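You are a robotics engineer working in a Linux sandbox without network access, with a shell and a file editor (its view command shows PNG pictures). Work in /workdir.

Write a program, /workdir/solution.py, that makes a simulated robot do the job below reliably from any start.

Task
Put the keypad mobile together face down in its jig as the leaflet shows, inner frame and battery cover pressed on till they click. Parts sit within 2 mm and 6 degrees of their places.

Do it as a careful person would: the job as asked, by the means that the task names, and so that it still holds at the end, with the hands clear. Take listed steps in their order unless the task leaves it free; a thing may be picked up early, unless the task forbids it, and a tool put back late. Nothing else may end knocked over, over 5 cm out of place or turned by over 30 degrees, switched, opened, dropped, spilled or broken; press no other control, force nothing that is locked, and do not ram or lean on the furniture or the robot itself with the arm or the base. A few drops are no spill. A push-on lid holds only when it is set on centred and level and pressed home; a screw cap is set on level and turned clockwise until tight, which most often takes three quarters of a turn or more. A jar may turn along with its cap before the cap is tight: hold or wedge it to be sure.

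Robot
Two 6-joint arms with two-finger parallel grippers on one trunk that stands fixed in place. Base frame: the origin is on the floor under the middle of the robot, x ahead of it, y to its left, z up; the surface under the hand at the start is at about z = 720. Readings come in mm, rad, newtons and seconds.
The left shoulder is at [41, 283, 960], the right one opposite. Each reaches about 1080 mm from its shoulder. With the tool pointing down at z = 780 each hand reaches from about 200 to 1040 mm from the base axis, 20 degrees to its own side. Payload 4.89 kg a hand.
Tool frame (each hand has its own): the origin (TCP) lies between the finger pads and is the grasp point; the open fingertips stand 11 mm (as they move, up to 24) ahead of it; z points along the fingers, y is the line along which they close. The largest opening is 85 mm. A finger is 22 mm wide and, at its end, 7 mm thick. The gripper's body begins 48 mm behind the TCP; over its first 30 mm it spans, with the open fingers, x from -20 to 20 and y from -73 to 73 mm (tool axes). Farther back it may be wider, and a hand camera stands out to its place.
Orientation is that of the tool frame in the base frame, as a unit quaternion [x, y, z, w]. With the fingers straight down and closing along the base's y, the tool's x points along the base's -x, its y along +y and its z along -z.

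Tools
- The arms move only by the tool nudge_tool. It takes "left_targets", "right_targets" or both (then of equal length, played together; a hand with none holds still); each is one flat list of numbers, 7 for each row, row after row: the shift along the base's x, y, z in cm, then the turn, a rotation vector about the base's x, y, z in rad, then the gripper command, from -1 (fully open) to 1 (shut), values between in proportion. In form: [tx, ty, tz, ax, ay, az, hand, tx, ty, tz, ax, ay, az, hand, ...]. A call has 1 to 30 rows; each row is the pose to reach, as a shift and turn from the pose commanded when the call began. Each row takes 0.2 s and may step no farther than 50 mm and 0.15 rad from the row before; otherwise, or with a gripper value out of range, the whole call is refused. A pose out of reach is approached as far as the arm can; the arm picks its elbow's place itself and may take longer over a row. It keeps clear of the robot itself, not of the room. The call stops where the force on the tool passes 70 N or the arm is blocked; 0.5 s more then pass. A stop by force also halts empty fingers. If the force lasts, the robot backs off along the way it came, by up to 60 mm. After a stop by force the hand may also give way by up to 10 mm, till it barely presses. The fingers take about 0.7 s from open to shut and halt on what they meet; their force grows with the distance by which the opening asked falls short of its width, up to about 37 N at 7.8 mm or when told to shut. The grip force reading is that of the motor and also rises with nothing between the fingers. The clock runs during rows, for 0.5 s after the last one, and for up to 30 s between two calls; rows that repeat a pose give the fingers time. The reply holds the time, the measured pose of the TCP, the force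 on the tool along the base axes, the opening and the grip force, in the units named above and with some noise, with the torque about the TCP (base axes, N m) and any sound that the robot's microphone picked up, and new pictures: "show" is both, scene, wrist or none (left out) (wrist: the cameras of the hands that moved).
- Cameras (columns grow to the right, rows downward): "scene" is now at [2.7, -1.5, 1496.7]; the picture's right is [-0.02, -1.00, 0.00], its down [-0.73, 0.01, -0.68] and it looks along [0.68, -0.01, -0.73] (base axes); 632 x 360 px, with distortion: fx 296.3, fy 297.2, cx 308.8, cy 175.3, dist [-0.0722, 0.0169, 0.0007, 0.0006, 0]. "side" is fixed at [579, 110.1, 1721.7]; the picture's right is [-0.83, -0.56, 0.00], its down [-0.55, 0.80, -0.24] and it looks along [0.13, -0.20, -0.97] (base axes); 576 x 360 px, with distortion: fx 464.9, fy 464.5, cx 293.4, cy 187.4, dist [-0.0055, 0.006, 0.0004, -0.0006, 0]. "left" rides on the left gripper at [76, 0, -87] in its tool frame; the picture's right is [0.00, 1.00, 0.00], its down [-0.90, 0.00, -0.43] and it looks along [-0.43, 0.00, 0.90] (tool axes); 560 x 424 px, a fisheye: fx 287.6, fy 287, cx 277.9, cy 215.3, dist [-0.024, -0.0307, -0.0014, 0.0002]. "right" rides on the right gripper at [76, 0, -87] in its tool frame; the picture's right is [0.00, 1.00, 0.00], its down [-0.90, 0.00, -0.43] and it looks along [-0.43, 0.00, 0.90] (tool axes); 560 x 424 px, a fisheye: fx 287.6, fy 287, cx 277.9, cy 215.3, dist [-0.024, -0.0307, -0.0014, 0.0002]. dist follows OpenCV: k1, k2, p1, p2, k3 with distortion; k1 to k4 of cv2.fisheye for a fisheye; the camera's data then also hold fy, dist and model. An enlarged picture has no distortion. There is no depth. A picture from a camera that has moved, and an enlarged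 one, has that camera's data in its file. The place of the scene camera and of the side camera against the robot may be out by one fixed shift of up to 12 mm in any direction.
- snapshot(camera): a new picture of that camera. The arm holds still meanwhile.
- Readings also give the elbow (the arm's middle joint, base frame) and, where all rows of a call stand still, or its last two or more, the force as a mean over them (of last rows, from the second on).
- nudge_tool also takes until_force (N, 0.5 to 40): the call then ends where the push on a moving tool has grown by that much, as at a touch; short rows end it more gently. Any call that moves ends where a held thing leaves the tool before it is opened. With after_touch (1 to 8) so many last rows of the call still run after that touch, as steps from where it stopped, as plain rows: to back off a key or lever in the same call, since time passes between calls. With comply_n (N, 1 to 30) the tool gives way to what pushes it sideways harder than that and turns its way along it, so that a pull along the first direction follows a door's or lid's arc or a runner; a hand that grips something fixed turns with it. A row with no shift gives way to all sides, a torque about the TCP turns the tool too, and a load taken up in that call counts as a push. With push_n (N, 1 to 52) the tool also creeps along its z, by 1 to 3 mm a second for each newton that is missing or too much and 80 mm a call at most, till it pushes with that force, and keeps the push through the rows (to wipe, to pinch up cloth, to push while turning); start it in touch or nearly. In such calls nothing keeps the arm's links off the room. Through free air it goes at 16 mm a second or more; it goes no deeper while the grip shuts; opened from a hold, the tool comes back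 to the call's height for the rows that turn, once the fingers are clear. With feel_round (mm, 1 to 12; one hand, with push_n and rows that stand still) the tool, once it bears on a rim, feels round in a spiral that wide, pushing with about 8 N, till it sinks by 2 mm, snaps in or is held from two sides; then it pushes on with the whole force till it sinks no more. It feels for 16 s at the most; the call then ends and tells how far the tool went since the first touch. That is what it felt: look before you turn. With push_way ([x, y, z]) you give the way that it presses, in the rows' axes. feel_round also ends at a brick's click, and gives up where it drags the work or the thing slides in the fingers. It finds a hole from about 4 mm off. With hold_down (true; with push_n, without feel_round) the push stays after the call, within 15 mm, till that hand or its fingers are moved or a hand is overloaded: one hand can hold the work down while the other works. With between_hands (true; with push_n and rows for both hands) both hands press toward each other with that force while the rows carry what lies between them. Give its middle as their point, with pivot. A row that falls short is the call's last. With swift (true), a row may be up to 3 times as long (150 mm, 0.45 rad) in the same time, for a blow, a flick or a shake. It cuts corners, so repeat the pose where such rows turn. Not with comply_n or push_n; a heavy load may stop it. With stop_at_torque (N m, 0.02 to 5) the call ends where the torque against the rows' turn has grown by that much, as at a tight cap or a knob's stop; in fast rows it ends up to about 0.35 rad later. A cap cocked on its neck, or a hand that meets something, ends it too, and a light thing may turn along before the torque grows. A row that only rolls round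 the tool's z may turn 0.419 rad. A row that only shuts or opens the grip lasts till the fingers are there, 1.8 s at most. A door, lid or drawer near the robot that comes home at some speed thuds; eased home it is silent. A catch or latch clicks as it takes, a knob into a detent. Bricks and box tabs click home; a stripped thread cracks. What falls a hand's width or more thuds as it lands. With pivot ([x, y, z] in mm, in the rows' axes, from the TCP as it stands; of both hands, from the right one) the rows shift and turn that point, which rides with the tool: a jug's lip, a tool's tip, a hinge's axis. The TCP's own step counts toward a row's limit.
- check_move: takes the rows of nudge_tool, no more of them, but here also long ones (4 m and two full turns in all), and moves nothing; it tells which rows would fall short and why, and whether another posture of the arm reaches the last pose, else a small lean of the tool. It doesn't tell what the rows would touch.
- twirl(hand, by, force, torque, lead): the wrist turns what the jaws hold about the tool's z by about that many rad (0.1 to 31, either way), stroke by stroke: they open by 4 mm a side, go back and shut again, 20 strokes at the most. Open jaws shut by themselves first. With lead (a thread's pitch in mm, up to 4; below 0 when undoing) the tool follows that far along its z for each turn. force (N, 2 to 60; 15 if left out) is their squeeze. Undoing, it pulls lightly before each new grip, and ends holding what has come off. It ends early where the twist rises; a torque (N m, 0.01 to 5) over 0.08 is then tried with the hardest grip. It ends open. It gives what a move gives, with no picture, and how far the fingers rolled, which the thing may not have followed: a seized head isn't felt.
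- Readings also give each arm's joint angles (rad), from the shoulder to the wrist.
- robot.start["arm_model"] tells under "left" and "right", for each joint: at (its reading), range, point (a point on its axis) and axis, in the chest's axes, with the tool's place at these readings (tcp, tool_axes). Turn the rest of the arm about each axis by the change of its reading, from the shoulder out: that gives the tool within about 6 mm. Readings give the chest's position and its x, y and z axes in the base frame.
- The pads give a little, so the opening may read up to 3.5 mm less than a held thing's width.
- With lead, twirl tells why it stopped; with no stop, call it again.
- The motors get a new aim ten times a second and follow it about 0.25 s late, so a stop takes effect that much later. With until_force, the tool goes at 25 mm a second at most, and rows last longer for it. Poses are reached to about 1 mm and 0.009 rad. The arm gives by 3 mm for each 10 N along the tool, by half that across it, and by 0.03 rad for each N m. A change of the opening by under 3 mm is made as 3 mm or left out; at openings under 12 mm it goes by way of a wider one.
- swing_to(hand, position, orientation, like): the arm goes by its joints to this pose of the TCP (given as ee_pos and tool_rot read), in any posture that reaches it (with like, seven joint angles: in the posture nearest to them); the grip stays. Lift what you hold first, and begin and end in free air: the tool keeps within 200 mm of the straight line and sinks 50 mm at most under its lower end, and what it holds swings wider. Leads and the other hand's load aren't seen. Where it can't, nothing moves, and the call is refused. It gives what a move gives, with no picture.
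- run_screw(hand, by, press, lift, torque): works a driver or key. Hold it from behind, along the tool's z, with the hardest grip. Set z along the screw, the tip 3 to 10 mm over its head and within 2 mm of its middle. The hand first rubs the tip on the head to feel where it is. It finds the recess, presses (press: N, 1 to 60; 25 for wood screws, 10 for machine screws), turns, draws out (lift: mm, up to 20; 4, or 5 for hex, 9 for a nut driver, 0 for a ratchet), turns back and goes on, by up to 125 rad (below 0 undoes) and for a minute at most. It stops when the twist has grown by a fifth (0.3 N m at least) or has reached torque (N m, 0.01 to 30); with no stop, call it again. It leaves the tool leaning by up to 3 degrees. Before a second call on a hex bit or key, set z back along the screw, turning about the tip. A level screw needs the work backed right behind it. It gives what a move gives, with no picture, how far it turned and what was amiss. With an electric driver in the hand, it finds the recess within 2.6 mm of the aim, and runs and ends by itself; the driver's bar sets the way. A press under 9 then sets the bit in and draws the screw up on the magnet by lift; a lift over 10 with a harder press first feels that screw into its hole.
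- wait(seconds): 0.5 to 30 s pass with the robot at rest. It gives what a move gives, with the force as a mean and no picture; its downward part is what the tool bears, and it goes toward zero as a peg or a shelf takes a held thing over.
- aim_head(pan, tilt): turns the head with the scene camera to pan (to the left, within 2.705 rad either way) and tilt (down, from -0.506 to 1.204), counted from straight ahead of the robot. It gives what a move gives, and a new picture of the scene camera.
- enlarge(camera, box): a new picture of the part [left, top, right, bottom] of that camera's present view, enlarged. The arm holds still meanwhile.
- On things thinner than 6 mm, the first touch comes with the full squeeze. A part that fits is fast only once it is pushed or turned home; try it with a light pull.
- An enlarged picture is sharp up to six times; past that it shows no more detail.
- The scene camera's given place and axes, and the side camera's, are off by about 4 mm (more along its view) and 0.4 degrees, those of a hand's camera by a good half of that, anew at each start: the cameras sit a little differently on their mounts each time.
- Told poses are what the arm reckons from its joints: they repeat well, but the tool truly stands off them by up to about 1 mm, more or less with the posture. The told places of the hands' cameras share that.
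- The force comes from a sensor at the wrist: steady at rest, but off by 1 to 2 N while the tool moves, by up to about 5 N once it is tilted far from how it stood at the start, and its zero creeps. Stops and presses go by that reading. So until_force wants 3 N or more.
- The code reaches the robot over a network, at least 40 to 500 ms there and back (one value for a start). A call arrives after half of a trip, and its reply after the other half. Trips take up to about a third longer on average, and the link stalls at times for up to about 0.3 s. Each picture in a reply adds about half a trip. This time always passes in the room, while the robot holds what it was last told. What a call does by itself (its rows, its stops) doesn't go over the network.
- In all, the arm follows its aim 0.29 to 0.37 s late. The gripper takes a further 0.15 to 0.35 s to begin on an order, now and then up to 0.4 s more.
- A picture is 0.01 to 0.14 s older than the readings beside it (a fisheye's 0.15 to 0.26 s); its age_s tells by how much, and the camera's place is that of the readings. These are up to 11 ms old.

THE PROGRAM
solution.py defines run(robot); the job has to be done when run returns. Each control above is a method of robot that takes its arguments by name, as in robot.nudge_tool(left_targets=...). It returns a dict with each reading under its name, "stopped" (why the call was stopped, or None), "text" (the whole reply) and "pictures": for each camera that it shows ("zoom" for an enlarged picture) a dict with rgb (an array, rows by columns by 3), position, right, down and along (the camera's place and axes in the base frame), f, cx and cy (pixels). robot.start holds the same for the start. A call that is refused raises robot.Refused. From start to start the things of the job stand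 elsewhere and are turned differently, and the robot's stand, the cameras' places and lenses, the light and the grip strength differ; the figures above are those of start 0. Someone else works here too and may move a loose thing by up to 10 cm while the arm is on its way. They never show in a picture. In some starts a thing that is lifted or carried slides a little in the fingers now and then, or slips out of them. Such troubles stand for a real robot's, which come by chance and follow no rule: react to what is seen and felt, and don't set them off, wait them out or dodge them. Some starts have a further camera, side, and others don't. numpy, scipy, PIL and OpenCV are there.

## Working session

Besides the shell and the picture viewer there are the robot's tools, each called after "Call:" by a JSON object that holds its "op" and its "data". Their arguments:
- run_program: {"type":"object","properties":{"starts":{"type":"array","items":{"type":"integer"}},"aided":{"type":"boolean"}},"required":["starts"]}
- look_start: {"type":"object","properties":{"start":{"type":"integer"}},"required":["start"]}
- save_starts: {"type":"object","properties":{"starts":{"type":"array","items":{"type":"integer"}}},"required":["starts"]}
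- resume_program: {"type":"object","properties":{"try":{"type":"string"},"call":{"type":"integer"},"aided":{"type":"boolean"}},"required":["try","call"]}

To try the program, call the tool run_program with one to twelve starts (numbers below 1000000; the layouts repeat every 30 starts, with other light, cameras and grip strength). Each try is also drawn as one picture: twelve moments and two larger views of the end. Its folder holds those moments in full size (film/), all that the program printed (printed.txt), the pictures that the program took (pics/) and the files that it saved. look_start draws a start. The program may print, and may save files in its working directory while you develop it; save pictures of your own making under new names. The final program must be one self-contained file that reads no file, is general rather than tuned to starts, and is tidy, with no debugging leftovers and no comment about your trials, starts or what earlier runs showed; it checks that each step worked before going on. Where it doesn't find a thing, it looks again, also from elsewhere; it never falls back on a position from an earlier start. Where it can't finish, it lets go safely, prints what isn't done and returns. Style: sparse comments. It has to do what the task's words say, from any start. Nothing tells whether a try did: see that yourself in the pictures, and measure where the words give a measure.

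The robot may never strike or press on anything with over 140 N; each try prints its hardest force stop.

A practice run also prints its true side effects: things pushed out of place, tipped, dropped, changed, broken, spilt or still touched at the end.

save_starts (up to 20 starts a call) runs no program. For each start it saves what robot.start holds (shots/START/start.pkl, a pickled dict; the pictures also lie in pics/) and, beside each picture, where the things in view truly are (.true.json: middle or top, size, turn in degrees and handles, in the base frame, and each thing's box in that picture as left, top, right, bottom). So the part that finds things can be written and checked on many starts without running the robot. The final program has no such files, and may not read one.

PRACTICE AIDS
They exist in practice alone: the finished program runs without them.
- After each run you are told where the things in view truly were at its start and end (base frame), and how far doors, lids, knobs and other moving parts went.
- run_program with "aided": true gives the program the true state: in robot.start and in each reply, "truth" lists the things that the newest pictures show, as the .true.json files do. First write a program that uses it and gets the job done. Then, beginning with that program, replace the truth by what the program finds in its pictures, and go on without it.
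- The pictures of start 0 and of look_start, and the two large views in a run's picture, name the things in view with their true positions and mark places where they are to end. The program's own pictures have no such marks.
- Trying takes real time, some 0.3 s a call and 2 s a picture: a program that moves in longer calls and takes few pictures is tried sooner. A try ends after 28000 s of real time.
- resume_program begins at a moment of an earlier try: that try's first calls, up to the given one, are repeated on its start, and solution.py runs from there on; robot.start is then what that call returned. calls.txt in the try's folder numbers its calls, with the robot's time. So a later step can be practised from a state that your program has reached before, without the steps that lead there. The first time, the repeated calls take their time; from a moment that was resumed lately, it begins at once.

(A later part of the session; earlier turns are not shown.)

Call:
{"op": "run_program", "data": {"starts": [1,2,3,4,5,7,8,9,10,11]}}

```text
start 1: the program ran to its end; ended at 810 s after 302 calls; force stops 0; side effects: none; picture: runs/032_start1/film.png
truly, at the start (base frame, mm): blue front shell middle [693.0, -237.0, 725.0], turned -161.0 degrees; red earpiece middle [638.0, 27.0, 722.0], turned 41.0 degrees; silver charging socket middle [832.0, 88.0, 722.0], turned -64.0 degrees; white display middle [733.0, 18.0, 722.0], turned 144.0 degrees; grey keypad middle [913.0, 78.0, 723.0], turned 36.0 degrees; green main board middle [909.0, -84.0, 730.0], turned -79.0 degrees; yellow torch lamp middle [751.0, -328.0, 723.0], turned 57.0 degrees; black phone camera middle [693.0, -97.0, 723.0], turned 68.0 degrees; gold vibration motor middle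 [881.0, -323.0, 723.0], turned -23.0 degrees; orange ringer middle [637.0, -73.0, 723.0], turned -70.0 degrees; keypad mobile battery middle [870.0, -201.0, 723.0], turned -106.0 degrees; grey inner frame middle [560.0, -108.0, 725.0], turned -93.0 degrees; blue battery cover middle [723.0, 167.0, 724.0], turned 167.0 degrees; return label middle [823.0, 255.0, 795.0], turned -90.0 degrees; brown mailer right inner wall middle [672.0, 317.0, 721.0], turned to 0.0 degrees (shut 90.0, open 0.0); brown mailer right wall top middle [672.0, 349.0, 721.0], turned to 0.0 degrees (shut 90.0, open 0.0)
truly, at the end (base frame, mm): blue front shell middle [790.0, -81.0, 741.0], turned -90.0 degrees; red earpiece middle [791.0, -27.0, 740.0], turned 90.0 degrees; silver charging socket middle [790.0, -136.0, 740.0], turned -90.0 degrees; white display middle [791.0, -56.0, 740.0], turned -90.0 degrees; grey keypad middle [790.0, -104.0, 740.0], turned -90.0 degrees; green main board middle [893.0, -87.0, 729.0], turned -78.0 degrees; yellow torch lamp middle [751.0, -328.0, 723.0], turned 57.0 degrees; black phone camera middle [632.0, -121.0, 723.0], turned 68.0 degrees; gold vibration motor middle [881.0, -323.0, 723.0], turned -23.0 degrees; orange ringer middle [637.0, -73.0, 723.0], turned -70.0 degrees; keypad mobile battery middle [870.0, -201.0, 723.0], turned -106.0 degrees; grey inner frame middle [560.0, -108.0, 725.0], turned -93.0 degrees; blue battery cover middle [723.0, 167.0, 724.0], turned 167.0 degrees; brown mailer front wall middle [586.0, 510.0, 721.0], turned to 0.0 degrees (shut 90.0, open 0.0); brown mailer left front ear middle [587.0, 630.0, 721.0], turned to -0.0 degrees (shut 90.0, open 0.0); brown mailer right front ear middle [587.0, 390.0, 721.0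], turned to -0.0 degrees (shut 90.0, open 0.0)
truly, parts that move: brown mailer right inner wall turns from 90 (shut) to 0 (open) degrees: 0 at the start, 0 to 0 on the way, 0 at the end; brown mailer right wall top turns from 90 (shut) to 0 (open) degrees: 0 at the start, 0 to 0 on the way, 0 at the end; brown mailer right lid wing turns from 90 (shut) to 0 (open) degrees: 0 at the start, 0 to 0 on the way, 0 at the end; brown mailer front wall turns from 90 (shut) to 0 (open) degrees: 0 at the start, 0 to 0 on the way, 0 at the end; brown mailer left front ear turns from 90 (shut) to 0 (open) degrees: -0 at the start, -0 to -0 on the way, -0 at the end; brown mailer right front ear turns from 90 (shut) to 0 (open) degrees: -0 at the start, -0 to -0 on the way, -0 at the end
Trying again, as the fingers missed the main board.
Trying again, as the main board is not where it was.
Trying again, as the fingers are held up beside the main board.
Trying again, as the fingers are held up beside the main board.
Trying again, as the fingers are held up beside the main board.
Trying again, as the fingers are held up beside the main board.
Trying again, as the fingers are held up beside the main board.
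Trying again, as the fingers are held up beside the main board.
Trying again, as the fingers are held up beside the main board.
Trying again, as the fingers are held up beside the main board.
Trying again, as the fingers are held up beside the main board.
Trying again, as the fingers are held up beside the main board.
Stopped, as the main board could not be fitted. Not fitted: main board, inner frame, camera, vibration motor, torch lamp, ringer, battery, battery cover
real 912s cpu 139s

start 2: the program ran to its end; ended at 1125 s after 512 calls; force stops 0; side effects: none; picture: runs/032_start2/film.png
truly, at the start (base frame, mm): blue front shell middle [747.0, -59.0, 725.0], turned 31.0 degrees; red earpiece middle [942.0, 190.0, 722.0], turned -142.0 degrees; silver charging socket middle [645.0, 174.0, 722.0], turned -68.0 degrees; white display middle [818.0, 121.0, 722.0], turned 126.0 degrees; grey keypad middle [943.0, 329.0, 723.0], turned -33.0 degrees; green main board middle [1010.0, 84.0, 730.0], turned -95.0 degrees; yellow torch lamp middle [830.0, 243.0, 723.0], turned 52.0 degrees; black phone camera middle [713.0, 24.0, 723.0], turned -6.0 degrees; gold vibration motor middle [766.0, 219.0, 723.0], turned 23.0 degrees; orange ringer middle [990.0, 176.0, 723.0], turned -100.0 degrees; keypad mobile battery middle [733.0, 96.0, 723.0], turned -71.0 degrees; grey inner frame middle [771.0, 341.0, 725.0], turned -88.0 degrees; blue battery cover middle [636.0, 272.0, 724.0], turned -85.0 degrees; brown mailer right inner wall middle [772.0, 517.0, 721.0], turned to 0.0 degrees (shut 90.0, open 0.0); brown mailer right front ear middle [687.0, 590.0, 721.0], turned to -0.0 degrees (shut 90.0, open 0.0); brown mailer right wall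 top middle [772.0, 549.0, 721.0], turned to 0.0 degrees (shut 90.0, open 0.0)
truly, at the end (base frame, mm): blue front shell middle [891.0, 119.0, 741.0], turned -90.0 degrees; red earpiece middle [891.0, 174.0, 740.0], turned 90.0 degrees; silver charging socket middle [890.0, 65.0, 740.0], turned -90.0 degrees; white display middle [891.0, 145.0, 740.0], turned -90.0 degrees; grey keypad middle [890.0, 97.0, 740.0], turned -90.0 degrees; green main board middle [890.0, 120.0, 745.0], turned -90.0 degrees; yellow torch lamp middle [891.0, 174.0, 751.0], turned 90.0 degrees; black phone camera middle [891.0, 160.0, 751.0], turned 90.0 degrees; gold vibration motor middle [891.0, 123.0, 751.0], turned 111.0 degrees; orange ringer middle [891.0, 142.0, 751.0], turned -90.0 degrees; keypad mobile battery middle [891.0, 88.0, 751.0], turned -90.0 degrees; grey inner frame middle [891.0, 119.0, 745.0], turned -90.0 degrees; blue battery cover middle [891.0, 119.0, 752.0], turned -90.0 degrees; brown mailer right front ear middle [687.0, 590.0, 721.0], turned to -0.0 degrees (shut 90.0, open 0.0)
truly, parts that move: brown mailer right inner wall turns from 90 (shut) to 0 (open) degrees: 0 at the start, 0 to 0 on the way, 0 at the end; brown mailer right front ear turns from 90 (shut) to 0 (open) degrees: -0 at the start, -0 to -0 on the way, -0 at the end; brown mailer right wall top turns from 90 (shut) to 0 (open) degrees: 0 at the start, 0 to 0 on the way, 0 at the end
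Trying again, as the main board slipped out of the fingers.
The mobile is assembled.
real 1206s cpu 139s

start 3: the program ran to its end; ended at 980 s after 481 calls; force stops 0; side effects: none; picture: runs/032_start3/film.png
truly, at the start (base frame, mm): blue front shell middle [774.0, 81.0, 725.0], turned -110.0 degrees; red earpiece middle [906.0, -92.0, 722.0], turned 13.0 degrees; silver charging socket middle [960.0, 182.0, 722.0], turned -84.0 degrees; white display middle [763.0, -35.0, 722.0], turned -142.0 degrees; grey keypad middle [769.0, 225.0, 723.0], turned 103.0 degrees; green main board middle [916.0, 70.0, 730.0], turned -77.0 degrees; yellow torch lamp middle [915.0, -53.0, 723.0], turned -108.0 degrees; black phone camera middle [726.0, -177.0, 723.0], turned -7.0 degrees; gold vibration motor middle [752.0, -126.0, 723.0], turned -28.0 degrees; orange ringer middle [811.0, -226.0, 723.0], turned -158.0 degrees; keypad mobile battery middle [977.0, -260.0, 723.0], turned 45.0 degrees; grey inner frame middle [626.0, -107.0, 725.0], turned 4.0 degrees; blue battery cover middle [648.0, 29.0, 724.0], turned 65.0 degrees; return label middle [873.0, 305.0, 795.0], turned -90.0 degrees; brown mailer right inner wall middle [722.0, 367.0, 721.0], turned to 0.0 degrees (shut 90.0, open 0.0); brown mailer right wall top middle [722.0, 399.0, 721.0], turned to 0.0 degrees (shut 90.0, open 0.0)
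truly, at the end (base frame, mm): blue front shell middle [840.0, -30.0, 741.0], turned -90.0 degrees; red earpiece middle [840.0, 24.0, 740.0], turned 90.0 degrees; silver charging socket middle [839.0, -85.0, 740.0], turned -90.0 degrees; white display middle [840.0, -5.0, 740.0], turned -90.0 degrees; grey keypad middle [839.0, -53.0, 740.0], turned -90.0 degrees; green main board middle [840.0, -30.0, 745.0], turned -90.0 degrees; yellow torch lamp middle [839.0, 24.0, 751.0], turned 90.0 degrees; black phone camera middle [840.0, 10.0, 751.0], turned 90.0 degrees; gold vibration motor middle [840.0, -27.0, 751.0], turned 61.0 degrees; orange ringer middle [840.0, -8.0, 751.0], turned -90.0 degrees; keypad mobile battery middle [839.0, -62.0, 751.0], turned -90.0 degrees; grey inner frame middle [840.0, -30.0, 745.0], turned -90.0 degrees; blue battery cover middle [840.0, -30.0, 752.0], turned -90.0 degrees; brown mailer front wall middle [636.0, 560.0, 721.0], turned to 0.0 degrees (shut 90.0, open 0.0); brown mailer right front ear middle [637.0, 440.0, 721.0], turned to -0.0 degrees (shut 90.0, open 0.0); brown mailer left front ear middle [637.0, 680.0, 721.0], turned to -0.0 degrees (shut 90.0, open 0.0)
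truly, parts that move: brown mailer right inner wall turns from 90 (shut) to 0 (open) degrees: 0 at the start, 0 to 0 on the way, 0 at the end; brown mailer right wall top turns from 90 (shut) to 0 (open) degrees: 0 at the start, 0 to 0 on the way, 0 at the end; brown mailer front wall turns from 90 (shut) to 0 (open) degrees: 0 at the start, 0 to 0 on the way, 0 at the end; brown mailer right front ear turns from 90 (shut) to 0 (open) degrees: -0 at the start, -0 to -0 on the way, -0 at the end; brown mailer left front ear turns from 90 (shut) to 0 (open) degrees: -0 at the start, -0 to -0 on the way, -0 at the end; brown mailer right lid wing turns from 90 (shut) to 0 (open) degrees: 0 at the start, 0 to 0 on the way, 0 at the end
Trying again, as the battery cover is not where it was.
The mobile is assembled.
real 1102s cpu 122s

start 4: the program ran to its end; ended at 1129 s after 499 calls; force stops 0; side effects: none; picture: runs/032_start4/film.png
truly, at the start (base frame, mm): blue front shell middle [691.0, 56.0, 725.0], turned -122.0 degrees; red earpiece middle [742.0, -69.0, 722.0], turned 152.0 degrees; silver charging socket middle [600.0, -61.0, 722.0], turned 74.0 degrees; white display middle [789.0, 208.0, 722.0], turned 70.0 degrees; grey keypad middle [938.0, 223.0, 723.0], turned -87.0 degrees; green main board middle [962.0, 119.0, 730.0], turned -102.0 degrees; yellow torch lamp middle [825.0, -83.0, 723.0], turned -113.0 degrees; black phone camera middle [868.0, 182.0, 723.0], turned -21.0 degrees; gold vibration motor middle [868.0, -110.0, 723.0], turned -29.0 degrees; orange ringer middle [749.0, -142.0, 723.0], turned -131.0 degrees; keypad mobile battery middle [822.0, -133.0, 723.0], turned 91.0 degrees; grey inner frame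 middle [962.0, -71.0, 725.0], turned 112.0 degrees; blue battery cover middle [671.0, 244.0, 724.0], turned -116.0 degrees; brown mailer right inner wall middle [722.0, 467.0, 721.0], turned to 0.0 degrees (shut 90.0, open 0.0); return label middle [873.0, 405.0, 795.0], turned -90.0 degrees; brown mailer right wall top middle [722.0, 499.0, 721.0], turned to 0.0 degrees (shut 90.0, open 0.0)
truly, at the end (base frame, mm): blue front shell middle [840.0, 69.0, 741.0], turned -90.0 degrees; red earpiece middle [840.0, 123.0, 740.0], turned -90.0 degrees; silver charging socket middle [840.0, 15.0, 740.0], turned -90.0 degrees; white display middle [840.0, 94.0, 740.0], turned -90.0 degrees; grey keypad middle [840.0, 47.0, 740.0], turned -90.0 degrees; green main board middle [840.0, 69.0, 745.0], turned -90.0 degrees; yellow torch lamp middle [840.0, 124.0, 751.0], turned -90.0 degrees; black phone camera middle [840.0, 110.0, 751.0], turned 0.0 degrees; gold vibration motor middle [840.0, 73.0, 751.0], turned -119.0 degrees; orange ringer middle [840.0, 91.0, 751.0], turned -90.0 degrees; keypad mobile battery middle [840.0, 37.0, 751.0], turned -90.0 degrees; grey inner frame middle [840.0, 69.0, 745.0], turned -90.0 degrees; blue battery cover middle [840.0, 69.0, 752.0], turned -90.0 degrees; brown mailer right front ear middle [637.0, 540.0, 721.0], turned to -0.0 degrees (shut 90.0, open 0.0); brown mailer front wall middle [636.0, 660.0, 721.0], turned to 0.0 degrees (shut 90.0, open 0.0); brown mailer right outer wall middle [722.0, 532.0, 721.0], turned to -0.0 degrees (shut 90.0, open 0.0)
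truly, parts that move: brown mailer right inner wall turns from 90 (shut) to 0 (open) degrees: 0 at the start, 0 to 0 on the way, 0 at the end; brown mailer right wall top turns from 90 (shut) to 0 (open) degrees: 0 at the start, 0 to 0 on the way, 0 at the end; brown mailer right front ear turns from 90 (shut) to 0 (open) degrees: -0 at the start, -0 to -0 on the way, -0 at the end; brown mailer front wall turns from 90 (shut) to 0 (open) degrees: 0 at the start, 0 to 0 on the way, 0 at the end; brown mailer right outer wall turns from 90 (shut) to 0 (open) degrees: -0 at the start, -0 to -0 on the way, -0 at the end
The mobile is assembled.
real 1137s cpu 114s

start 5: the program ran to its end; ended at 1105 s after 534 calls; force stops 0; side effects: none; picture: runs/032_start5/film.png
truly, at the start (base frame, mm): blue front shell middle [752.0, -8.0, 725.0], turned -93.0 degrees; red earpiece middle [610.0, -65.0, 722.0], turned 10.0 degrees; silver charging socket middle [624.0, 132.0, 722.0], turned -29.0 degrees; white display middle [586.0, -2.0, 722.0], turned -76.0 degrees; grey keypad middle [916.0, 95.0, 723.0], turned -156.0 degrees; green main board middle [935.0, -24.0, 730.0], turned -68.0 degrees; yellow torch lamp middle [880.0, -187.0, 723.0], turned 54.0 degrees; black phone camera middle [844.0, -224.0, 723.0], turned -79.0 degrees; orange ringer middle [632.0, -123.0, 723.0], turned 177.0 degrees; keypad mobile battery middle [815.0, -338.0, 723.0], turned 37.0 degrees; grey inner frame middle [686.0, -258.0, 725.0], turned 34.0 degrees; blue battery cover middle [675.0, 90.0, 724.0], turned -90.0 degrees; return label middle [873.0, 255.0, 795.0], turned -90.0 degrees; brown mailer right inner wall middle [722.0, 317.0, 721.0],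 turned to 0.0 degrees (shut 90.0, open 0.0); brown mailer right wall top middle [722.0, 349.0, 721.0], turned to 0.0 degrees (shut 90.0, open 0.0); brown mailer right front ear middle [637.0, 390.0, 721.0], turned to -0.0 degrees (shut 90.0, open 0.0)
truly, at the end (base frame, mm): blue front shell middle [840.0, -80.0, 741.0], turned -90.0 degrees; red earpiece middle [839.0, -26.0, 740.0], turned 90.0 degrees; silver charging socket middle [839.0, -135.0, 740.0], turned -90.0 degrees; white display middle [839.0, -55.0, 740.0], turned -90.0 degrees; grey keypad middle [839.0, -103.0, 740.0], turned -90.0 degrees; green main board middle [839.0, -80.0, 745.0], turned -90.0 degrees; yellow torch lamp middle [839.0, -25.0, 751.0], turned 90.0 degrees; black phone camera middle [839.0, -40.0, 751.0], turned 0.0 degrees; orange ringer middle [840.0, -58.0, 751.0], turned -90.0 degrees; keypad mobile battery middle [840.0, -112.0, 751.0], turned -90.0 degrees; grey inner frame middle [840.0, -80.0, 745.0], turned -90.0 degrees; blue battery cover middle [840.0, -80.0, 752.0], turned -90.0 degrees; brown mailer front wall middle [636.0, 510.0, 721.0], turned to 0.0 degrees (shut 90.0, open 0.0); brown mailer left front ear middle [637.0, 630.0, 721.0], turned to -0.0 degrees (shut 90.0, open 0.0); brown mailer right front ear middle [637.0, 390.0, 721.0], turned to -0.0 degrees (shut 90.0, open 0.0); brown mailer middle [722.0, 510.0, 721.0], turned -90.0 degrees
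truly, parts that move: brown mailer right inner wall turns from 90 (shut) to 0 (open) degrees: 0 at the start, 0 to 0 on the way, 0 at the end; brown mailer right wall top turns from 90 (shut) to 0 (open) degrees: 0 at the start, 0 to 0 on the way, 0 at the end; brown mailer right front ear turns from 90 (shut) to 0 (open) degrees: -0 at the start, -0 to -0 on the way, -0 at the end; brown mailer right back ear turns from 90 (shut) to 0 (open) degrees: 0 at the start, 0 to 0 on the way, 0 at the end; brown mailer front wall turns from 90 (shut) to 0 (open) degrees: 0 at the start, 0 to 0 on the way, 0 at the end; brown mailer left front ear turns from 90 (shut) to 0 (open) degrees: -0 at the start, -0 to -0 on the way, -0 at the end; brown mailer right outer wall turns from 90 (shut) to 0 (open) degrees: -0 at the start, -0 to -0 on the way, -0 at the end
The mobile is assembled.
real 1144s cpu 118s

start 7: the program ran to its end; ended at 1452 s after 699 calls; force stops 0; side effects: none; picture: runs/032_start7/film.png
truly, at the start (base frame, mm): blue front shell middle [768.0, 8.0, 725.0], turned -8.0 degrees; red earpiece middle [924.0, 132.0, 722.0], turned -38.0 degrees; silver charging socket middle [769.0, -133.0, 722.0], turned 173.0 degrees; white display middle [830.0, 234.0, 722.0], turned 139.0 degrees; grey keypad middle [987.0, 182.0, 723.0], turned 101.0 degrees; green main board middle [996.0, -15.0, 730.0], turned -92.0 degrees; yellow torch lamp middle [815.0, -153.0, 723.0], turned 169.0 degrees; black phone camera middle [962.0, -111.0, 723.0], turned -18.0 degrees; gold vibration motor middle [955.0, -275.0, 723.0], turned -108.0 degrees; orange ringer middle [872.0, -226.0, 723.0], turned 98.0 degrees; keypad mobile battery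 middle [947.0, -201.0, 723.0], turned 146.0 degrees; grey inner frame middle [672.0, -170.0, 725.0], turned 39.0 degrees; blue battery cover middle [734.0, 180.0, 724.0], turned -88.0 degrees; brown mailer right front ear middle [687.0, 440.0, 721.0], turned to -0.0 degrees (shut 90.0, open 0.0); brown mailer right inner wall middle [772.0, 367.0, 721.0], turned to 0.0 degrees (shut 90.0, open 0.0); brown mailer right wall top middle [772.0, 399.0, 721.0], turned to 0.0 degrees (shut 90.0, open 0.0)
truly, at the end (base frame, mm): blue front shell middle [890.0, -30.0, 741.0], turned -90.0 degrees; red earpiece middle [890.0, 24.0, 740.0], turned -90.0 degrees; silver charging socket middle [890.0, -84.0, 740.0], turned 90.0 degrees; white display middle [891.0, -5.0, 740.0], turned -90.0 degrees; grey keypad middle [890.0, -53.0, 740.0], turned -90.0 degrees; green main board middle [890.0, -30.0, 745.0], turned -90.0 degrees; yellow torch lamp middle [890.0, 25.0, 751.0], turned -90.0 degrees; black phone camera middle [890.0, 10.0, 751.0], turned 90.0 degrees; gold vibration motor middle [890.0, -26.0, 751.0], turned 165.0 degrees; orange ringer middle [890.0, -8.0, 751.0], turned -90.0 degrees; keypad mobile battery middle [890.0, -62.0, 751.0], turned -90.0 degrees; grey inner frame middle [890.0, -30.0, 745.0], turned -90.0 degrees; blue battery cover middle [890.0, -30.0, 752.0], turned -90.0 degrees; brown mailer front wall middle [686.0, 560.0, 721.0], turned to 0.0 degrees (shut 90.0, open 0.0); brown mailer right front ear middle [687.0, 440.0, 721.0], turned to -0.0 degrees (shut 90.0, open 0.0); brown mailer left front ear middle [687.0, 680.0, 721.0], turned to -0.0 degrees (shut 90.0, open 0.0)
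truly, parts that move: brown mailer right front ear turns from 90 (shut) to 0 (open) degrees: -0 at the start, -0 to -0 on the way, -0 at the end; brown mailer right inner wall turns from 90 (shut) to 0 (open) degrees: 0 at the start, 0 to 0 on the way, 0 at the end; brown mailer right wall top turns from 90 (shut) to 0 (open) degrees: 0 at the start, 0 to 0 on the way, 0 at the end; brown mailer front wall turns from 90 (shut) to 0 (open) degrees: 0 at the start, 0 to 0 on the way, 0 at the end; brown mailer left front ear turns from 90 (shut) to 0 (open) degrees: -0 at the start, -0 to -0 on the way, -0 at the end; brown mailer right lid wing turns from 90 (shut) to 0 (open) degrees: 0 at the start, 0 to 0 on the way, 0 at the end
Trying again, as the keypad does not sit in its place.
Trying again, as the fingers missed the keypad.
Trying again, as the torch lamp does not sit in its place.
Trying again, as the jig is not seen in its place.
The mobile is assembled.
real 1420s cpu 166s

start 8: the program ran to its end; ended at 1202 s after 611 calls; force stops 0; side effects: none; picture: runs/032_start8/film.png
truly, at the start (base frame, mm): blue front shell middle [761.0, 57.0, 725.0], turned -90.0 degrees; red earpiece middle [921.0, -201.0, 722.0], turned -23.0 degrees; silver charging socket middle [678.0, -87.0, 722.0], turned -79.0 degrees; white display middle [967.0, 168.0, 722.0], turned -176.0 degrees; grey keypad middle [889.0, 154.0, 723.0], turned 95.0 degrees; green main board middle [935.0, -10.0, 730.0], turned -90.0 degrees; yellow torch lamp middle [736.0, -49.0, 723.0], turned -1.0 degrees; black phone camera middle [775.0, -39.0, 723.0], turned -137.0 degrees; gold vibration motor middle [698.0, -41.0, 723.0], turned 41.0 degrees;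 orange ringer middle [853.0, -182.0, 723.0], turned 103.0 degrees; keypad mobile battery middle [981.0, 84.0, 723.0], turned 173.0 degrees; grey inner frame middle [655.0, -169.0, 725.0], turned -178.0 degrees; blue battery cover middle [668.0, 224.0, 724.0], turned 167.0 degrees; brown mailer right inner wall middle [722.0, 367.0, 721.0], turned to 0.0 degrees (shut 90.0, open 0.0); return label middle [873.0, 305.0, 795.0], turned -90.0 degrees; brown mailer right wall top middle [722.0, 399.0, 721.0], turned to 0.0 degrees (shut 90.0, open 0.0)
truly, at the end (base frame, mm): blue front shell middle [840.0, -31.0, 741.0], turned -90.0 degrees; red earpiece middle [840.0, 23.0, 740.0], turned -90.0 degrees; silver charging socket middle [840.0, -85.0, 740.0], turned -90.0 degrees; white display middle [840.0, -6.0, 740.0], turned -90.0 degrees; grey keypad middle [840.0, -53.0, 740.0], turned -90.0 degrees; green main board middle [840.0, -31.0, 745.0], turned -90.0 degrees; yellow torch lamp middle [840.0, 24.0, 751.0], turned 90.0 degrees; black phone camera middle [840.0, 9.0, 751.0], turned -90.0 degrees; gold vibration motor middle [840.0, -27.0, 751.0], turned 128.0 degrees; orange ringer middle [840.0, -9.0, 751.0], turned -90.0 degrees; keypad mobile battery middle [840.0, -63.0, 751.0], turned -90.0 degrees; grey inner frame middle [840.0, -31.0, 745.0], turned -90.0 degrees; blue battery cover middle [840.0, -31.0, 752.0], turned -90.0 degrees; brown mailer front wall middle [636.0, 560.0, 721.0], turned to 0.0 degrees (shut 90.0, open 0.0); brown mailer right front ear middle [637.0, 440.0, 721.0], turned to -0.0 degrees (shut 90.0, open 0.0); brown mailer left front ear middle [637.0, 680.0, 721.0], turned to -0.0 degrees (shut 90.0, open 0.0)
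truly, parts that move: brown mailer right inner wall turns from 90 (shut) to 0 (open) degrees: 0 at the start, 0 to 0 on the way, 0 at the end; brown mailer right wall top turns from 90 (shut) to 0 (open) degrees: 0 at the start, 0 to 0 on the way, 0 at the end; brown mailer front wall turns from 90 (shut) to 0 (open) degrees: 0 at the start, 0 to 0 on the way, 0 at the end; brown mailer right front ear turns from 90 (shut) to 0 (open) degrees: -0 at the start, -0 to -0 on the way, -0 at the end; brown mailer left front ear turns from 90 (shut) to 0 (open) degrees: -0 at the start, -0 to -0 on the way, -0 at the end; brown mailer right outer wall turns from 90 (shut) to 0 (open) degrees: -0 at the start, -0 to -0 on the way, -0 at the end
Trying again, as the earpiece slipped out of the fingers.
Trying again, as the earpiece slipped out of the fingers.
Trying again, as the battery slipped out of the fingers.
The mobile is assembled.
real 1262s cpu 154s

start 9: the program ran to its end; ended at 961 s after 486 calls; force stops 0; side effects: none; picture: runs/032_start9/film.png
truly, at the start (base frame, mm): blue front shell middle [650.0, -234.0, 725.0], turned -119.0 degrees; red earpiece middle [844.0, 127.0, 722.0], turned -140.0 degrees; silver charging socket middle [555.0, -35.0, 722.0], turned -91.0 degrees; white display middle [610.0, -92.0, 722.0], turned -115.0 degrees; grey keypad middle [834.0, 71.0, 723.0], turned 20.0 degrees; green main board middle [857.0, -67.0, 730.0], turned -95.0 degrees; yellow torch lamp middle [803.0, -5.0, 723.0], turned 72.0 degrees; black phone camera middle [682.0, 23.0, 723.0], turned -143.0 degrees; gold vibration motor middle [749.0, -239.0, 723.0], turned 130.0 degrees; orange ringer middle [805.0, -168.0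, 723.0], turned 102.0 degrees; keypad mobile battery middle [759.0, -298.0, 723.0], turned -35.0 degrees; grey inner frame middle [489.0, 7.0, 725.0], turned -83.0 degrees; blue battery cover middle [599.0, 189.0, 724.0], turned 50.0 degrees; return label middle [773.0, 255.0, 795.0], turned -90.0 degrees; brown mailer right inner wall middle [622.0, 317.0, 721.0], turned to 0.0 degrees (shut 90.0, open 0.0); label feeder middle [816.0, 255.0, 757.0], turned -90.0 degrees
truly, at the end (base frame, mm): blue front shell middle [740.0, -80.0, 741.0], turned -90.0 degrees; red earpiece middle [740.0, -27.0, 740.0], turned 90.0 degrees; silver charging socket middle [740.0, -135.0, 740.0], turned 90.0 degrees; white display middle [740.0, -56.0, 740.0], turned -90.0 degrees; grey keypad middle [740.0, -103.0, 740.0], turned -90.0 degrees; green main board middle [740.0, -81.0, 745.0], turned -90.0 degrees; yellow torch lamp middle [740.0, -26.0, 751.0], turned 90.0 degrees; black phone camera middle [740.0, -41.0, 751.0], turned -90.0 degrees; gold vibration motor middle [740.0, -77.0, 751.0], turned -143.0 degrees; orange ringer middle [740.0, -59.0, 751.0], turned -90.0 degrees; keypad mobile battery middle [740.0, -113.0, 751.0], turned -90.0 degrees; grey inner frame middle [740.0, -80.0, 745.0], turned -90.0 degrees; blue battery cover middle [740.0, -80.0, 752.0], turned -90.0 degrees; brown mailer front wall middle [536.0, 510.0, 721.0], turned to 0.0 degrees (shut 90.0, open 0.0); brown mailer left front ear middle [537.0, 630.0, 721.0], turned to -0.0 degrees (shut 90.0, open 0.0); brown mailer right front ear middle [537.0, 390.0, 721.0], turned to -0.0 degrees (shut 90.0, open 0.0)
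truly, parts that move: brown mailer right inner wall turns from 90 (shut) to 0 (open) degrees: 0 at the start, 0 to 0 on the way, 0 at the end; brown mailer right wall top turns from 90 (shut) to 0 (open) degrees: 0 at the start, 0 to 0 on the way, 0 at the end; brown mailer right lid wing turns from 90 (shut) to 0 (open) degrees: 0 at the start, 0 to 0 on the way, 0 at the end; brown mailer front wall turns from 90 (shut) to 0 (open) degrees: 0 at the start, 0 to 0 on the way, 0 at the end; brown mailer left front ear turns from 90 (shut) to 0 (open) degrees: -0 at the start, -0 to -0 on the way, -0 at the end; brown mailer right front ear turns from 90 (shut) to 0 (open) degrees: -0 at the start, -0 to -0 on the way, -0 at the end; brown mailer right outer wall turns from 90 (shut) to 0 (open) degrees: -0 at the start, -0 to -0 on the way, -0 at the end
Trying again, as the fingers missed the torch lamp.
Trying again, as the torch lamp is not where it was.
The mobile is assembled.
real 1090s cpu 121s

start 10: the program ran to its end; ended at 1146 s after 567 calls; force stops 0; side effects: none; picture: runs/032_start10/film.png
truly, at the start (base frame, mm): blue front shell middle [799.0, 239.0, 725.0], turned -98.0 degrees; red earpiece middle [767.0, -16.0, 722.0], turned 44.0 degrees; silver charging socket middle [871.0, -121.0, 722.0], turned -97.0 degrees; white display middle [859.0, -179.0, 722.0], turned -70.0 degrees; grey keypad middle [693.0, 198.0, 723.0], turned 164.0 degrees; green main board middle [968.0, 75.0, 730.0], turned -85.0 degrees; yellow torch lamp middle [751.0, -85.0, 723.0], turned 167.0 degrees; black phone camera middle [922.0, -180.0, 723.0], turned -86.0 degrees; gold vibration motor middle [794.0, -194.0, 723.0],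 turned -179.0 degrees; orange ringer middle [659.0, -142.0, 723.0], turned -18.0 degrees; keypad mobile battery middle [986.0, -45.0, 723.0], turned 85.0 degrees; grey inner frame middle [673.0, 14.0, 725.0], turned 89.0 degrees; blue battery cover middle [646.0, 313.0, 724.0], turned 3.0 degrees; return label middle [873.0, 355.0, 795.0], turned -90.0 degrees; brown mailer right inner wall middle [722.0, 417.0, 721.0], turned to 0.0 degrees (shut 90.0, open 0.0); brown mailer right wall top middle [722.0, 449.0, 721.0], turned to 0.0 degrees (shut 90.0, open 0.0)
truly, at the end (base frame, mm): blue front shell middle [840.0, 19.0, 741.0], turned -90.0 degrees; red earpiece middle [839.0, 73.0, 740.0], turned 90.0 degrees; silver charging socket middle [839.0, -35.0, 740.0], turned 90.0 degrees; white display middle [839.0, 45.0, 740.0], turned -90.0 degrees; grey keypad middle [839.0, -3.0, 740.0], turned -90.0 degrees; green main board middle [839.0, 19.0, 745.0], turned -90.0 degrees; yellow torch lamp middle [839.0, 73.0, 751.0], turned -90.0 degrees; black phone camera middle [839.0, 59.0, 751.0], turned 90.0 degrees; gold vibration motor middle [839.0, 23.0, 751.0], turned -89.0 degrees; orange ringer middle [840.0, 41.0, 751.0], turned 90.0 degrees; keypad mobile battery middle [840.0, -13.0, 751.0], turned -90.0 degrees; grey inner frame middle [840.0, 19.0, 745.0], turned -90.0 degrees; blue battery cover middle [840.0, 19.0, 752.0], turned -90.0 degrees; brown mailer right front ear middle [637.0, 490.0, 721.0], turned to -0.0 degrees (shut 90.0, open 0.0); brown mailer front wall middle [636.0, 610.0, 721.0], turned to 0.0 degrees (shut 90.0, open 0.0); brown mailer left front ear middle [637.0, 730.0, 721.0], turned to -0.0 degrees (shut 90.0, open 0.0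)
truly, parts that move: brown mailer right inner wall turns from 90 (shut) to 0 (open) degrees: 0 at the start, 0 to 0 on the way, 0 at the end; brown mailer right wall top turns from 90 (shut) to 0 (open) degrees: 0 at the start, 0 to 0 on the way, 0 at the end; brown mailer right front ear turns from 90 (shut) to 0 (open) degrees: -0 at the start, -0 to -0 on the way, -0 at the end; brown mailer front wall turns from 90 (shut) to 0 (open) degrees: 0 at the start, 0 to 0 on the way, 0 at the end; brown mailer left front ear turns from 90 (shut) to 0 (open) degrees: -0 at the start, -0 to -0 on the way, -0 at the end
Trying again, as the fingers missed the camera.
Trying again, as the camera is not where it was.
The mobile is assembled.
real 1196s cpu 123s

start 11: the program ran to its end; ended at 1603 s after 545 calls; force stops 0; side effects: none; picture: runs/032_start11/film.png
truly, at the start (base frame, mm): blue front shell middle [645.0, -280.0, 725.0], turned -8.0 degrees; red earpiece middle [748.0, 30.0, 722.0], turned -151.0 degrees; silver charging socket middle [572.0, 166.0, 722.0], turned -131.0 degrees; white display middle [769.0, 159.0, 722.0], turned 96.0 degrees; grey keypad middle [813.0, 76.0, 723.0], turned -113.0 degrees; green main board middle [894.0, -19.0, 730.0], turned -93.0 degrees; yellow torch lamp middle [626.0, -187.0, 723.0], turned -52.0 degrees; black phone camera middle [739.0, -31.0, 723.0], turned 140.0 degrees; gold vibration motor middle [839.0, -251.0, 723.0], turned 61.0 degrees; orange ringer middle [862.0, -117.0, 723.0], turned -81.0 degrees; keypad mobile battery middle [856.0, -179.0, 723.0], turned -125.0 degrees; grey inner frame middle [597.0, -57.0, 725.0], turned -78.0 degrees; blue battery cover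 middle [647.0, 118.0, 724.0], turned -78.0 degrees; return label middle [823.0, 255.0, 795.0], turned -90.0 degrees; brown mailer right inner wall middle [672.0, 317.0, 721.0], turned to 0.0 degrees (shut 90.0, open 0.0); brown mailer right wall top middle [672.0, 349.0, 721.0], turned to 0.0 degrees (shut 90.0, open 0.0)
truly, at the end (base frame, mm): blue front shell middle [790.0, -80.0, 741.0], turned -90.0 degrees; red earpiece middle [790.0, -27.0, 740.0], turned -90.0 degrees; silver charging socket middle [790.0, -135.0, 740.0], turned 90.0 degrees; white display middle [790.0, -55.0, 740.0], turned -90.0 degrees; grey keypad middle [790.0, -103.0, 740.0], turned -90.0 degrees; green main board middle [883.0, -19.0, 722.0], turned -91.0 degrees; yellow torch lamp middle [626.0, -187.0, 723.0], turned -52.0 degrees; black phone camera middle [739.0, -31.0, 723.0], turned 140.0 degrees; gold vibration motor middle [839.0, -251.0, 723.0], turned 61.0 degrees; orange ringer middle [862.0, -117.0, 723.0], turned -81.0 degrees; keypad mobile battery middle [856.0, -179.0, 723.0], turned -125.0 degrees; grey inner frame middle [597.0, -57.0, 725.0], turned -78.0 degrees; blue battery cover middle [647.0, 118.0, 724.0], turned -78.0 degrees; brown mailer front wall middle [586.0, 510.0, 721.0], turned to 0.0 degrees (shut 90.0, open 0.0); brown mailer left front ear middle [587.0, 630.0, 721.0], turned to -0.0 degrees (shut 90.0, open 0.0); brown mailer right front ear middle [587.0, 390.0, 721.0], turned to -0.0 degrees (shut 90.0, open 0.0)
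truly, parts that move: brown mailer right inner wall turns from 90 (shut) to 0 (open) degrees: 0 at the start, 0 to 0 on the way, 0 at the end; brown mailer right wall top turns from 90 (shut) to 0 (open) degrees: 0 at the start, 0 to 0 on the way, 0 at the end; brown mailer right lid wing turns from 90 (shut) to 0 (open) degrees: 0 at the start, 0 to 0 on the way, 0 at the end; brown mailer front wall turns from 90 (shut) to 0 (open) degrees: 0 at the start, 0 to 0 on the way, 0 at the end; brown mailer left front ear turns from 90 (shut) to 0 (open) degrees: -0 at the start, -0 to -0 on the way, -0 at the end; brown mailer right front ear turns from 90 (shut) to 0 (open) degrees: -0 at the start, -0 to -0 on the way, -0 at the end
Trying again, as the fingers missed the main board.
Trying again, as the main board is not where it was.
Trying again, as the main board is not where it was.
Trying again, as the main board is not where it was.
Trying again, as the main board is not where it was.
Trying again, as the main board is not where it was.
Trying again, as the main board is not where it was.
Trying again, as the main board is not where it was.
Trying again, as the main board is not where it was.
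Trying again, as the main board is not where it was.
Trying again, as the main board is not where it was.
Trying again, as the main board is not where it was.
Stopped, as the main board could not be fitted. Not fitted: main board, inner frame, camera, vibration motor, torch lamp, ringer, battery, battery cover
real 1814s cpu 677s
```

```bash
cd /workdir; for s in 1 11; do echo "#### $s"; grep -A22 '== main board' runs/032_start$s/notes.txt | cut -c1-150; done; echo; grep -h -A4 '== main board' runs/032_start*/notes.txt | grep 'plan\|gripped' | cut -c1-120
```

```text
#### 1
[192] == main board
[192] plan 5.96 right True q 0 lean 0.00 shift 0.00 skew 0.00
[197]   spot#38 aim_at main board [908.32 -84.14 728.04] y-78.6 t0.0 d [ 0.32 -0.14  0.04] m 0.94
[202] gripped 0.00 h 0.64 floor 720.06
[203] TROUBLE the fingers missed the main board
[203] plan 6.16 right True q 2 lean 2.00 shift 0.00 skew 0.00
[208]   spot#39 aim_at main board [895.35 -87.08 728.01] y-76.7 t0.0 d [-12.98  -2.95   0.01] m 0.36
[208] TROUBLE the main board is not where it was
[208] -- find main board
[212]   spot#40 search main board [894.72 -86.29 719.75] y-78.0 t0.6 d [-13.6   -2.15  -0.25] m 0.62
[212]   spot#41 search main board [893.63 -87.06 729.34] y-78.1 t1.3 d [-14.69  -2.93   1.34] m 0.68
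[212]   spot#42 search main board [799.69 -92.22 728.8 ] y90.1 t2.9 d [  9.71 -11.92   1.  ] m 0.27
[212]   spot#43 search main board [788.44 -80.06 744.27] y-90.8 t2.8 d [-1.54  0.25 -0.53] m 0.21
[219]   spot#44 locate main board [893.83 -87.01 726.96] y-78.1 t19.2 d [ 0.19  0.06 -2.38] m 0.97
[219]   spot#45 locate main board [893.68 -87.36 728.66] y-78.3 t18.9 d [ 0.04 -0.3  -0.68] m 0.91
[219]   spot#46 locate main board [893.83 -87.02 726.9 ] y-78.1 t19.2 d [ 0.01 -0.16 -0.46] m 0.97
[219]   spot#47 locate main board [893.71 -86.79 727.97] y-78.3 t19.0 d [-0.11  0.07  0.61] m 0.93
[219] examined main board [893.8  -86.87 727.24] y-78.1 t19.4 0.95
[219] plan 54.73 left True q 0 lean 0.00 shift 0.00 skew 0.00
[225]   spot#48 aim_at main board [894.08 -86.6  727.38] y-78.5 t19.4 d [0.29 0.27 0.14] m 0.91
[228] TROUBLE the fingers are held up beside the main board
[228] plan 53.73 left True q 2 lean 0.00 shift 0.00 skew 0.00
[233]   spot#49 aim_at main board [894.01 -86.4  727.49] y-78.4 t19.4 d [-0.08  0.21  0.13] m 0.89
#### 11
[210] == main board
[210] plan 6.21 right True q 0 lean 4.00 shift 0.00 skew 0.00
[214]   spot#45 aim_at main board [894.12 -18.39 727.81] y-92.4 t0.0 d [ 2.12 -0.39 -0.19] m 0.91
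[219]   STOP stopped in row 3 (right hand): the held thing left the tool; the commanded pose is now the measured one
[220] gripped 11.60 h 9.42 floor 720.08
[221] TROUBLE the fingers missed the main board
[221] plan 6.97 right True q 2 lean -4.00 shift 0.00 skew 0.00
[226]   spot#46 aim_at main board [894.24 -19.25 728.01] y-92.0 t0.0 d [ 0.12 -0.86  0.01] m 0.34
[226] TROUBLE the main board is not where it was
[226] -- find main board
[230]   spot#47 search main board [881.88 -18.47 721.69] y89.7 t0.1 d [-12.24  -0.08   1.69] m 0.52
[230]   spot#48 search main board [880.66 -17.56 728.88] y-90.4 t0.6 d [-13.46   0.83   0.88] m 0.48
[230]   spot#49 search main board [799.77 -94.7  725.72] y90.6 t1.3 d [ 10.25 -14.71  -2.08] m 0.28
[230]   spot#50 search main board [838.73 -53.53 746.33] y-0.1 t5.9 d [49.2  26.46  1.53] m 0.34
[237]   spot#51 locate main board [882.3  -18.15 722.27] y89.8 t0.1 d [0.42 0.33 0.58] m 0.68
[237]   spot#52 locate main board [882.32 -18.39 722.09] y89.7 t0.2 d [0.44 0.09 0.4 ] m 0.68
[237]   spot#53 locate main board [882.3  -18.15 722.28] y89.7 t0.1 d [-0.06  0.15  0.41] m 0.68
[237]   spot#54 locate main board [882.32 -18.39 722.08] y89.7 t0.2 d [-0.04 -0.09  0.22] m 0.68
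[237] examined main board [882.34 -18.22 721.92] y89.7 t0.3 0.68
[237] plan 8.95 left True q 0 lean 6.00 shift 0.00 skew 0.00
[242]   spot#55 aim_at main board [882.27 -18.52 722.04] y89.3 t0.2 d [-0.07 -0.31  0.12] m 0.52
[242] TROUBLE the main board is not where it was
[242] -- find main board

[192] plan 5.96 right True q 0 lean 0.00 shift 0.00 skew 0.00
[202] gripped 0.00 h 0.64 floor 720.06
[220] plan 25.31 left True q 2 lean 34.00 shift 0.00 skew 0.00
[231] gripped 43.90 h -2.13 floor 719.87
[210] plan 6.21 right True q 0 lean 4.00 shift 0.00 skew 0.00
[220] gripped 11.60 h 9.42 floor 720.08
[212] plan 105.05 left True q 2 lean 46.00 shift 0.00 skew 24.00
[226] gripped 47.20 h -2.00 floor 720.33
[206] plan 4.99 left True q 2 lean 2.00 shift 0.00 skew 0.00
[218] gripped 44.00 h -1.64 floor 719.84
[197] plan 67.12 right True q 0 lean 46.00 shift 30.00 skew -8.00
[211] gripped 45.60 h -4.10 floor 720.31
[214] plan 18.26 left True q 2 lean 22.00 shift 0.00 skew 0.00
[226] gripped 44.00 h -2.02 floor 720.17
[307] plan 85.57 right True q 0 lean 46.00 shift 15.00 skew -16.00
[316] gripped 46.80 h -4.15 floor 720.16
[301] plan 22.99 right True q 0 lean 30.00 shift 0.00 skew 0.00
[320] gripped 43.90 h -1.71 floor 720.07
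[197] plan 4.80 right True q 0 lean 0.00 shift 0.00 skew 0.00
[206] gripped 44.10 h -2.11 floor 720.00
```

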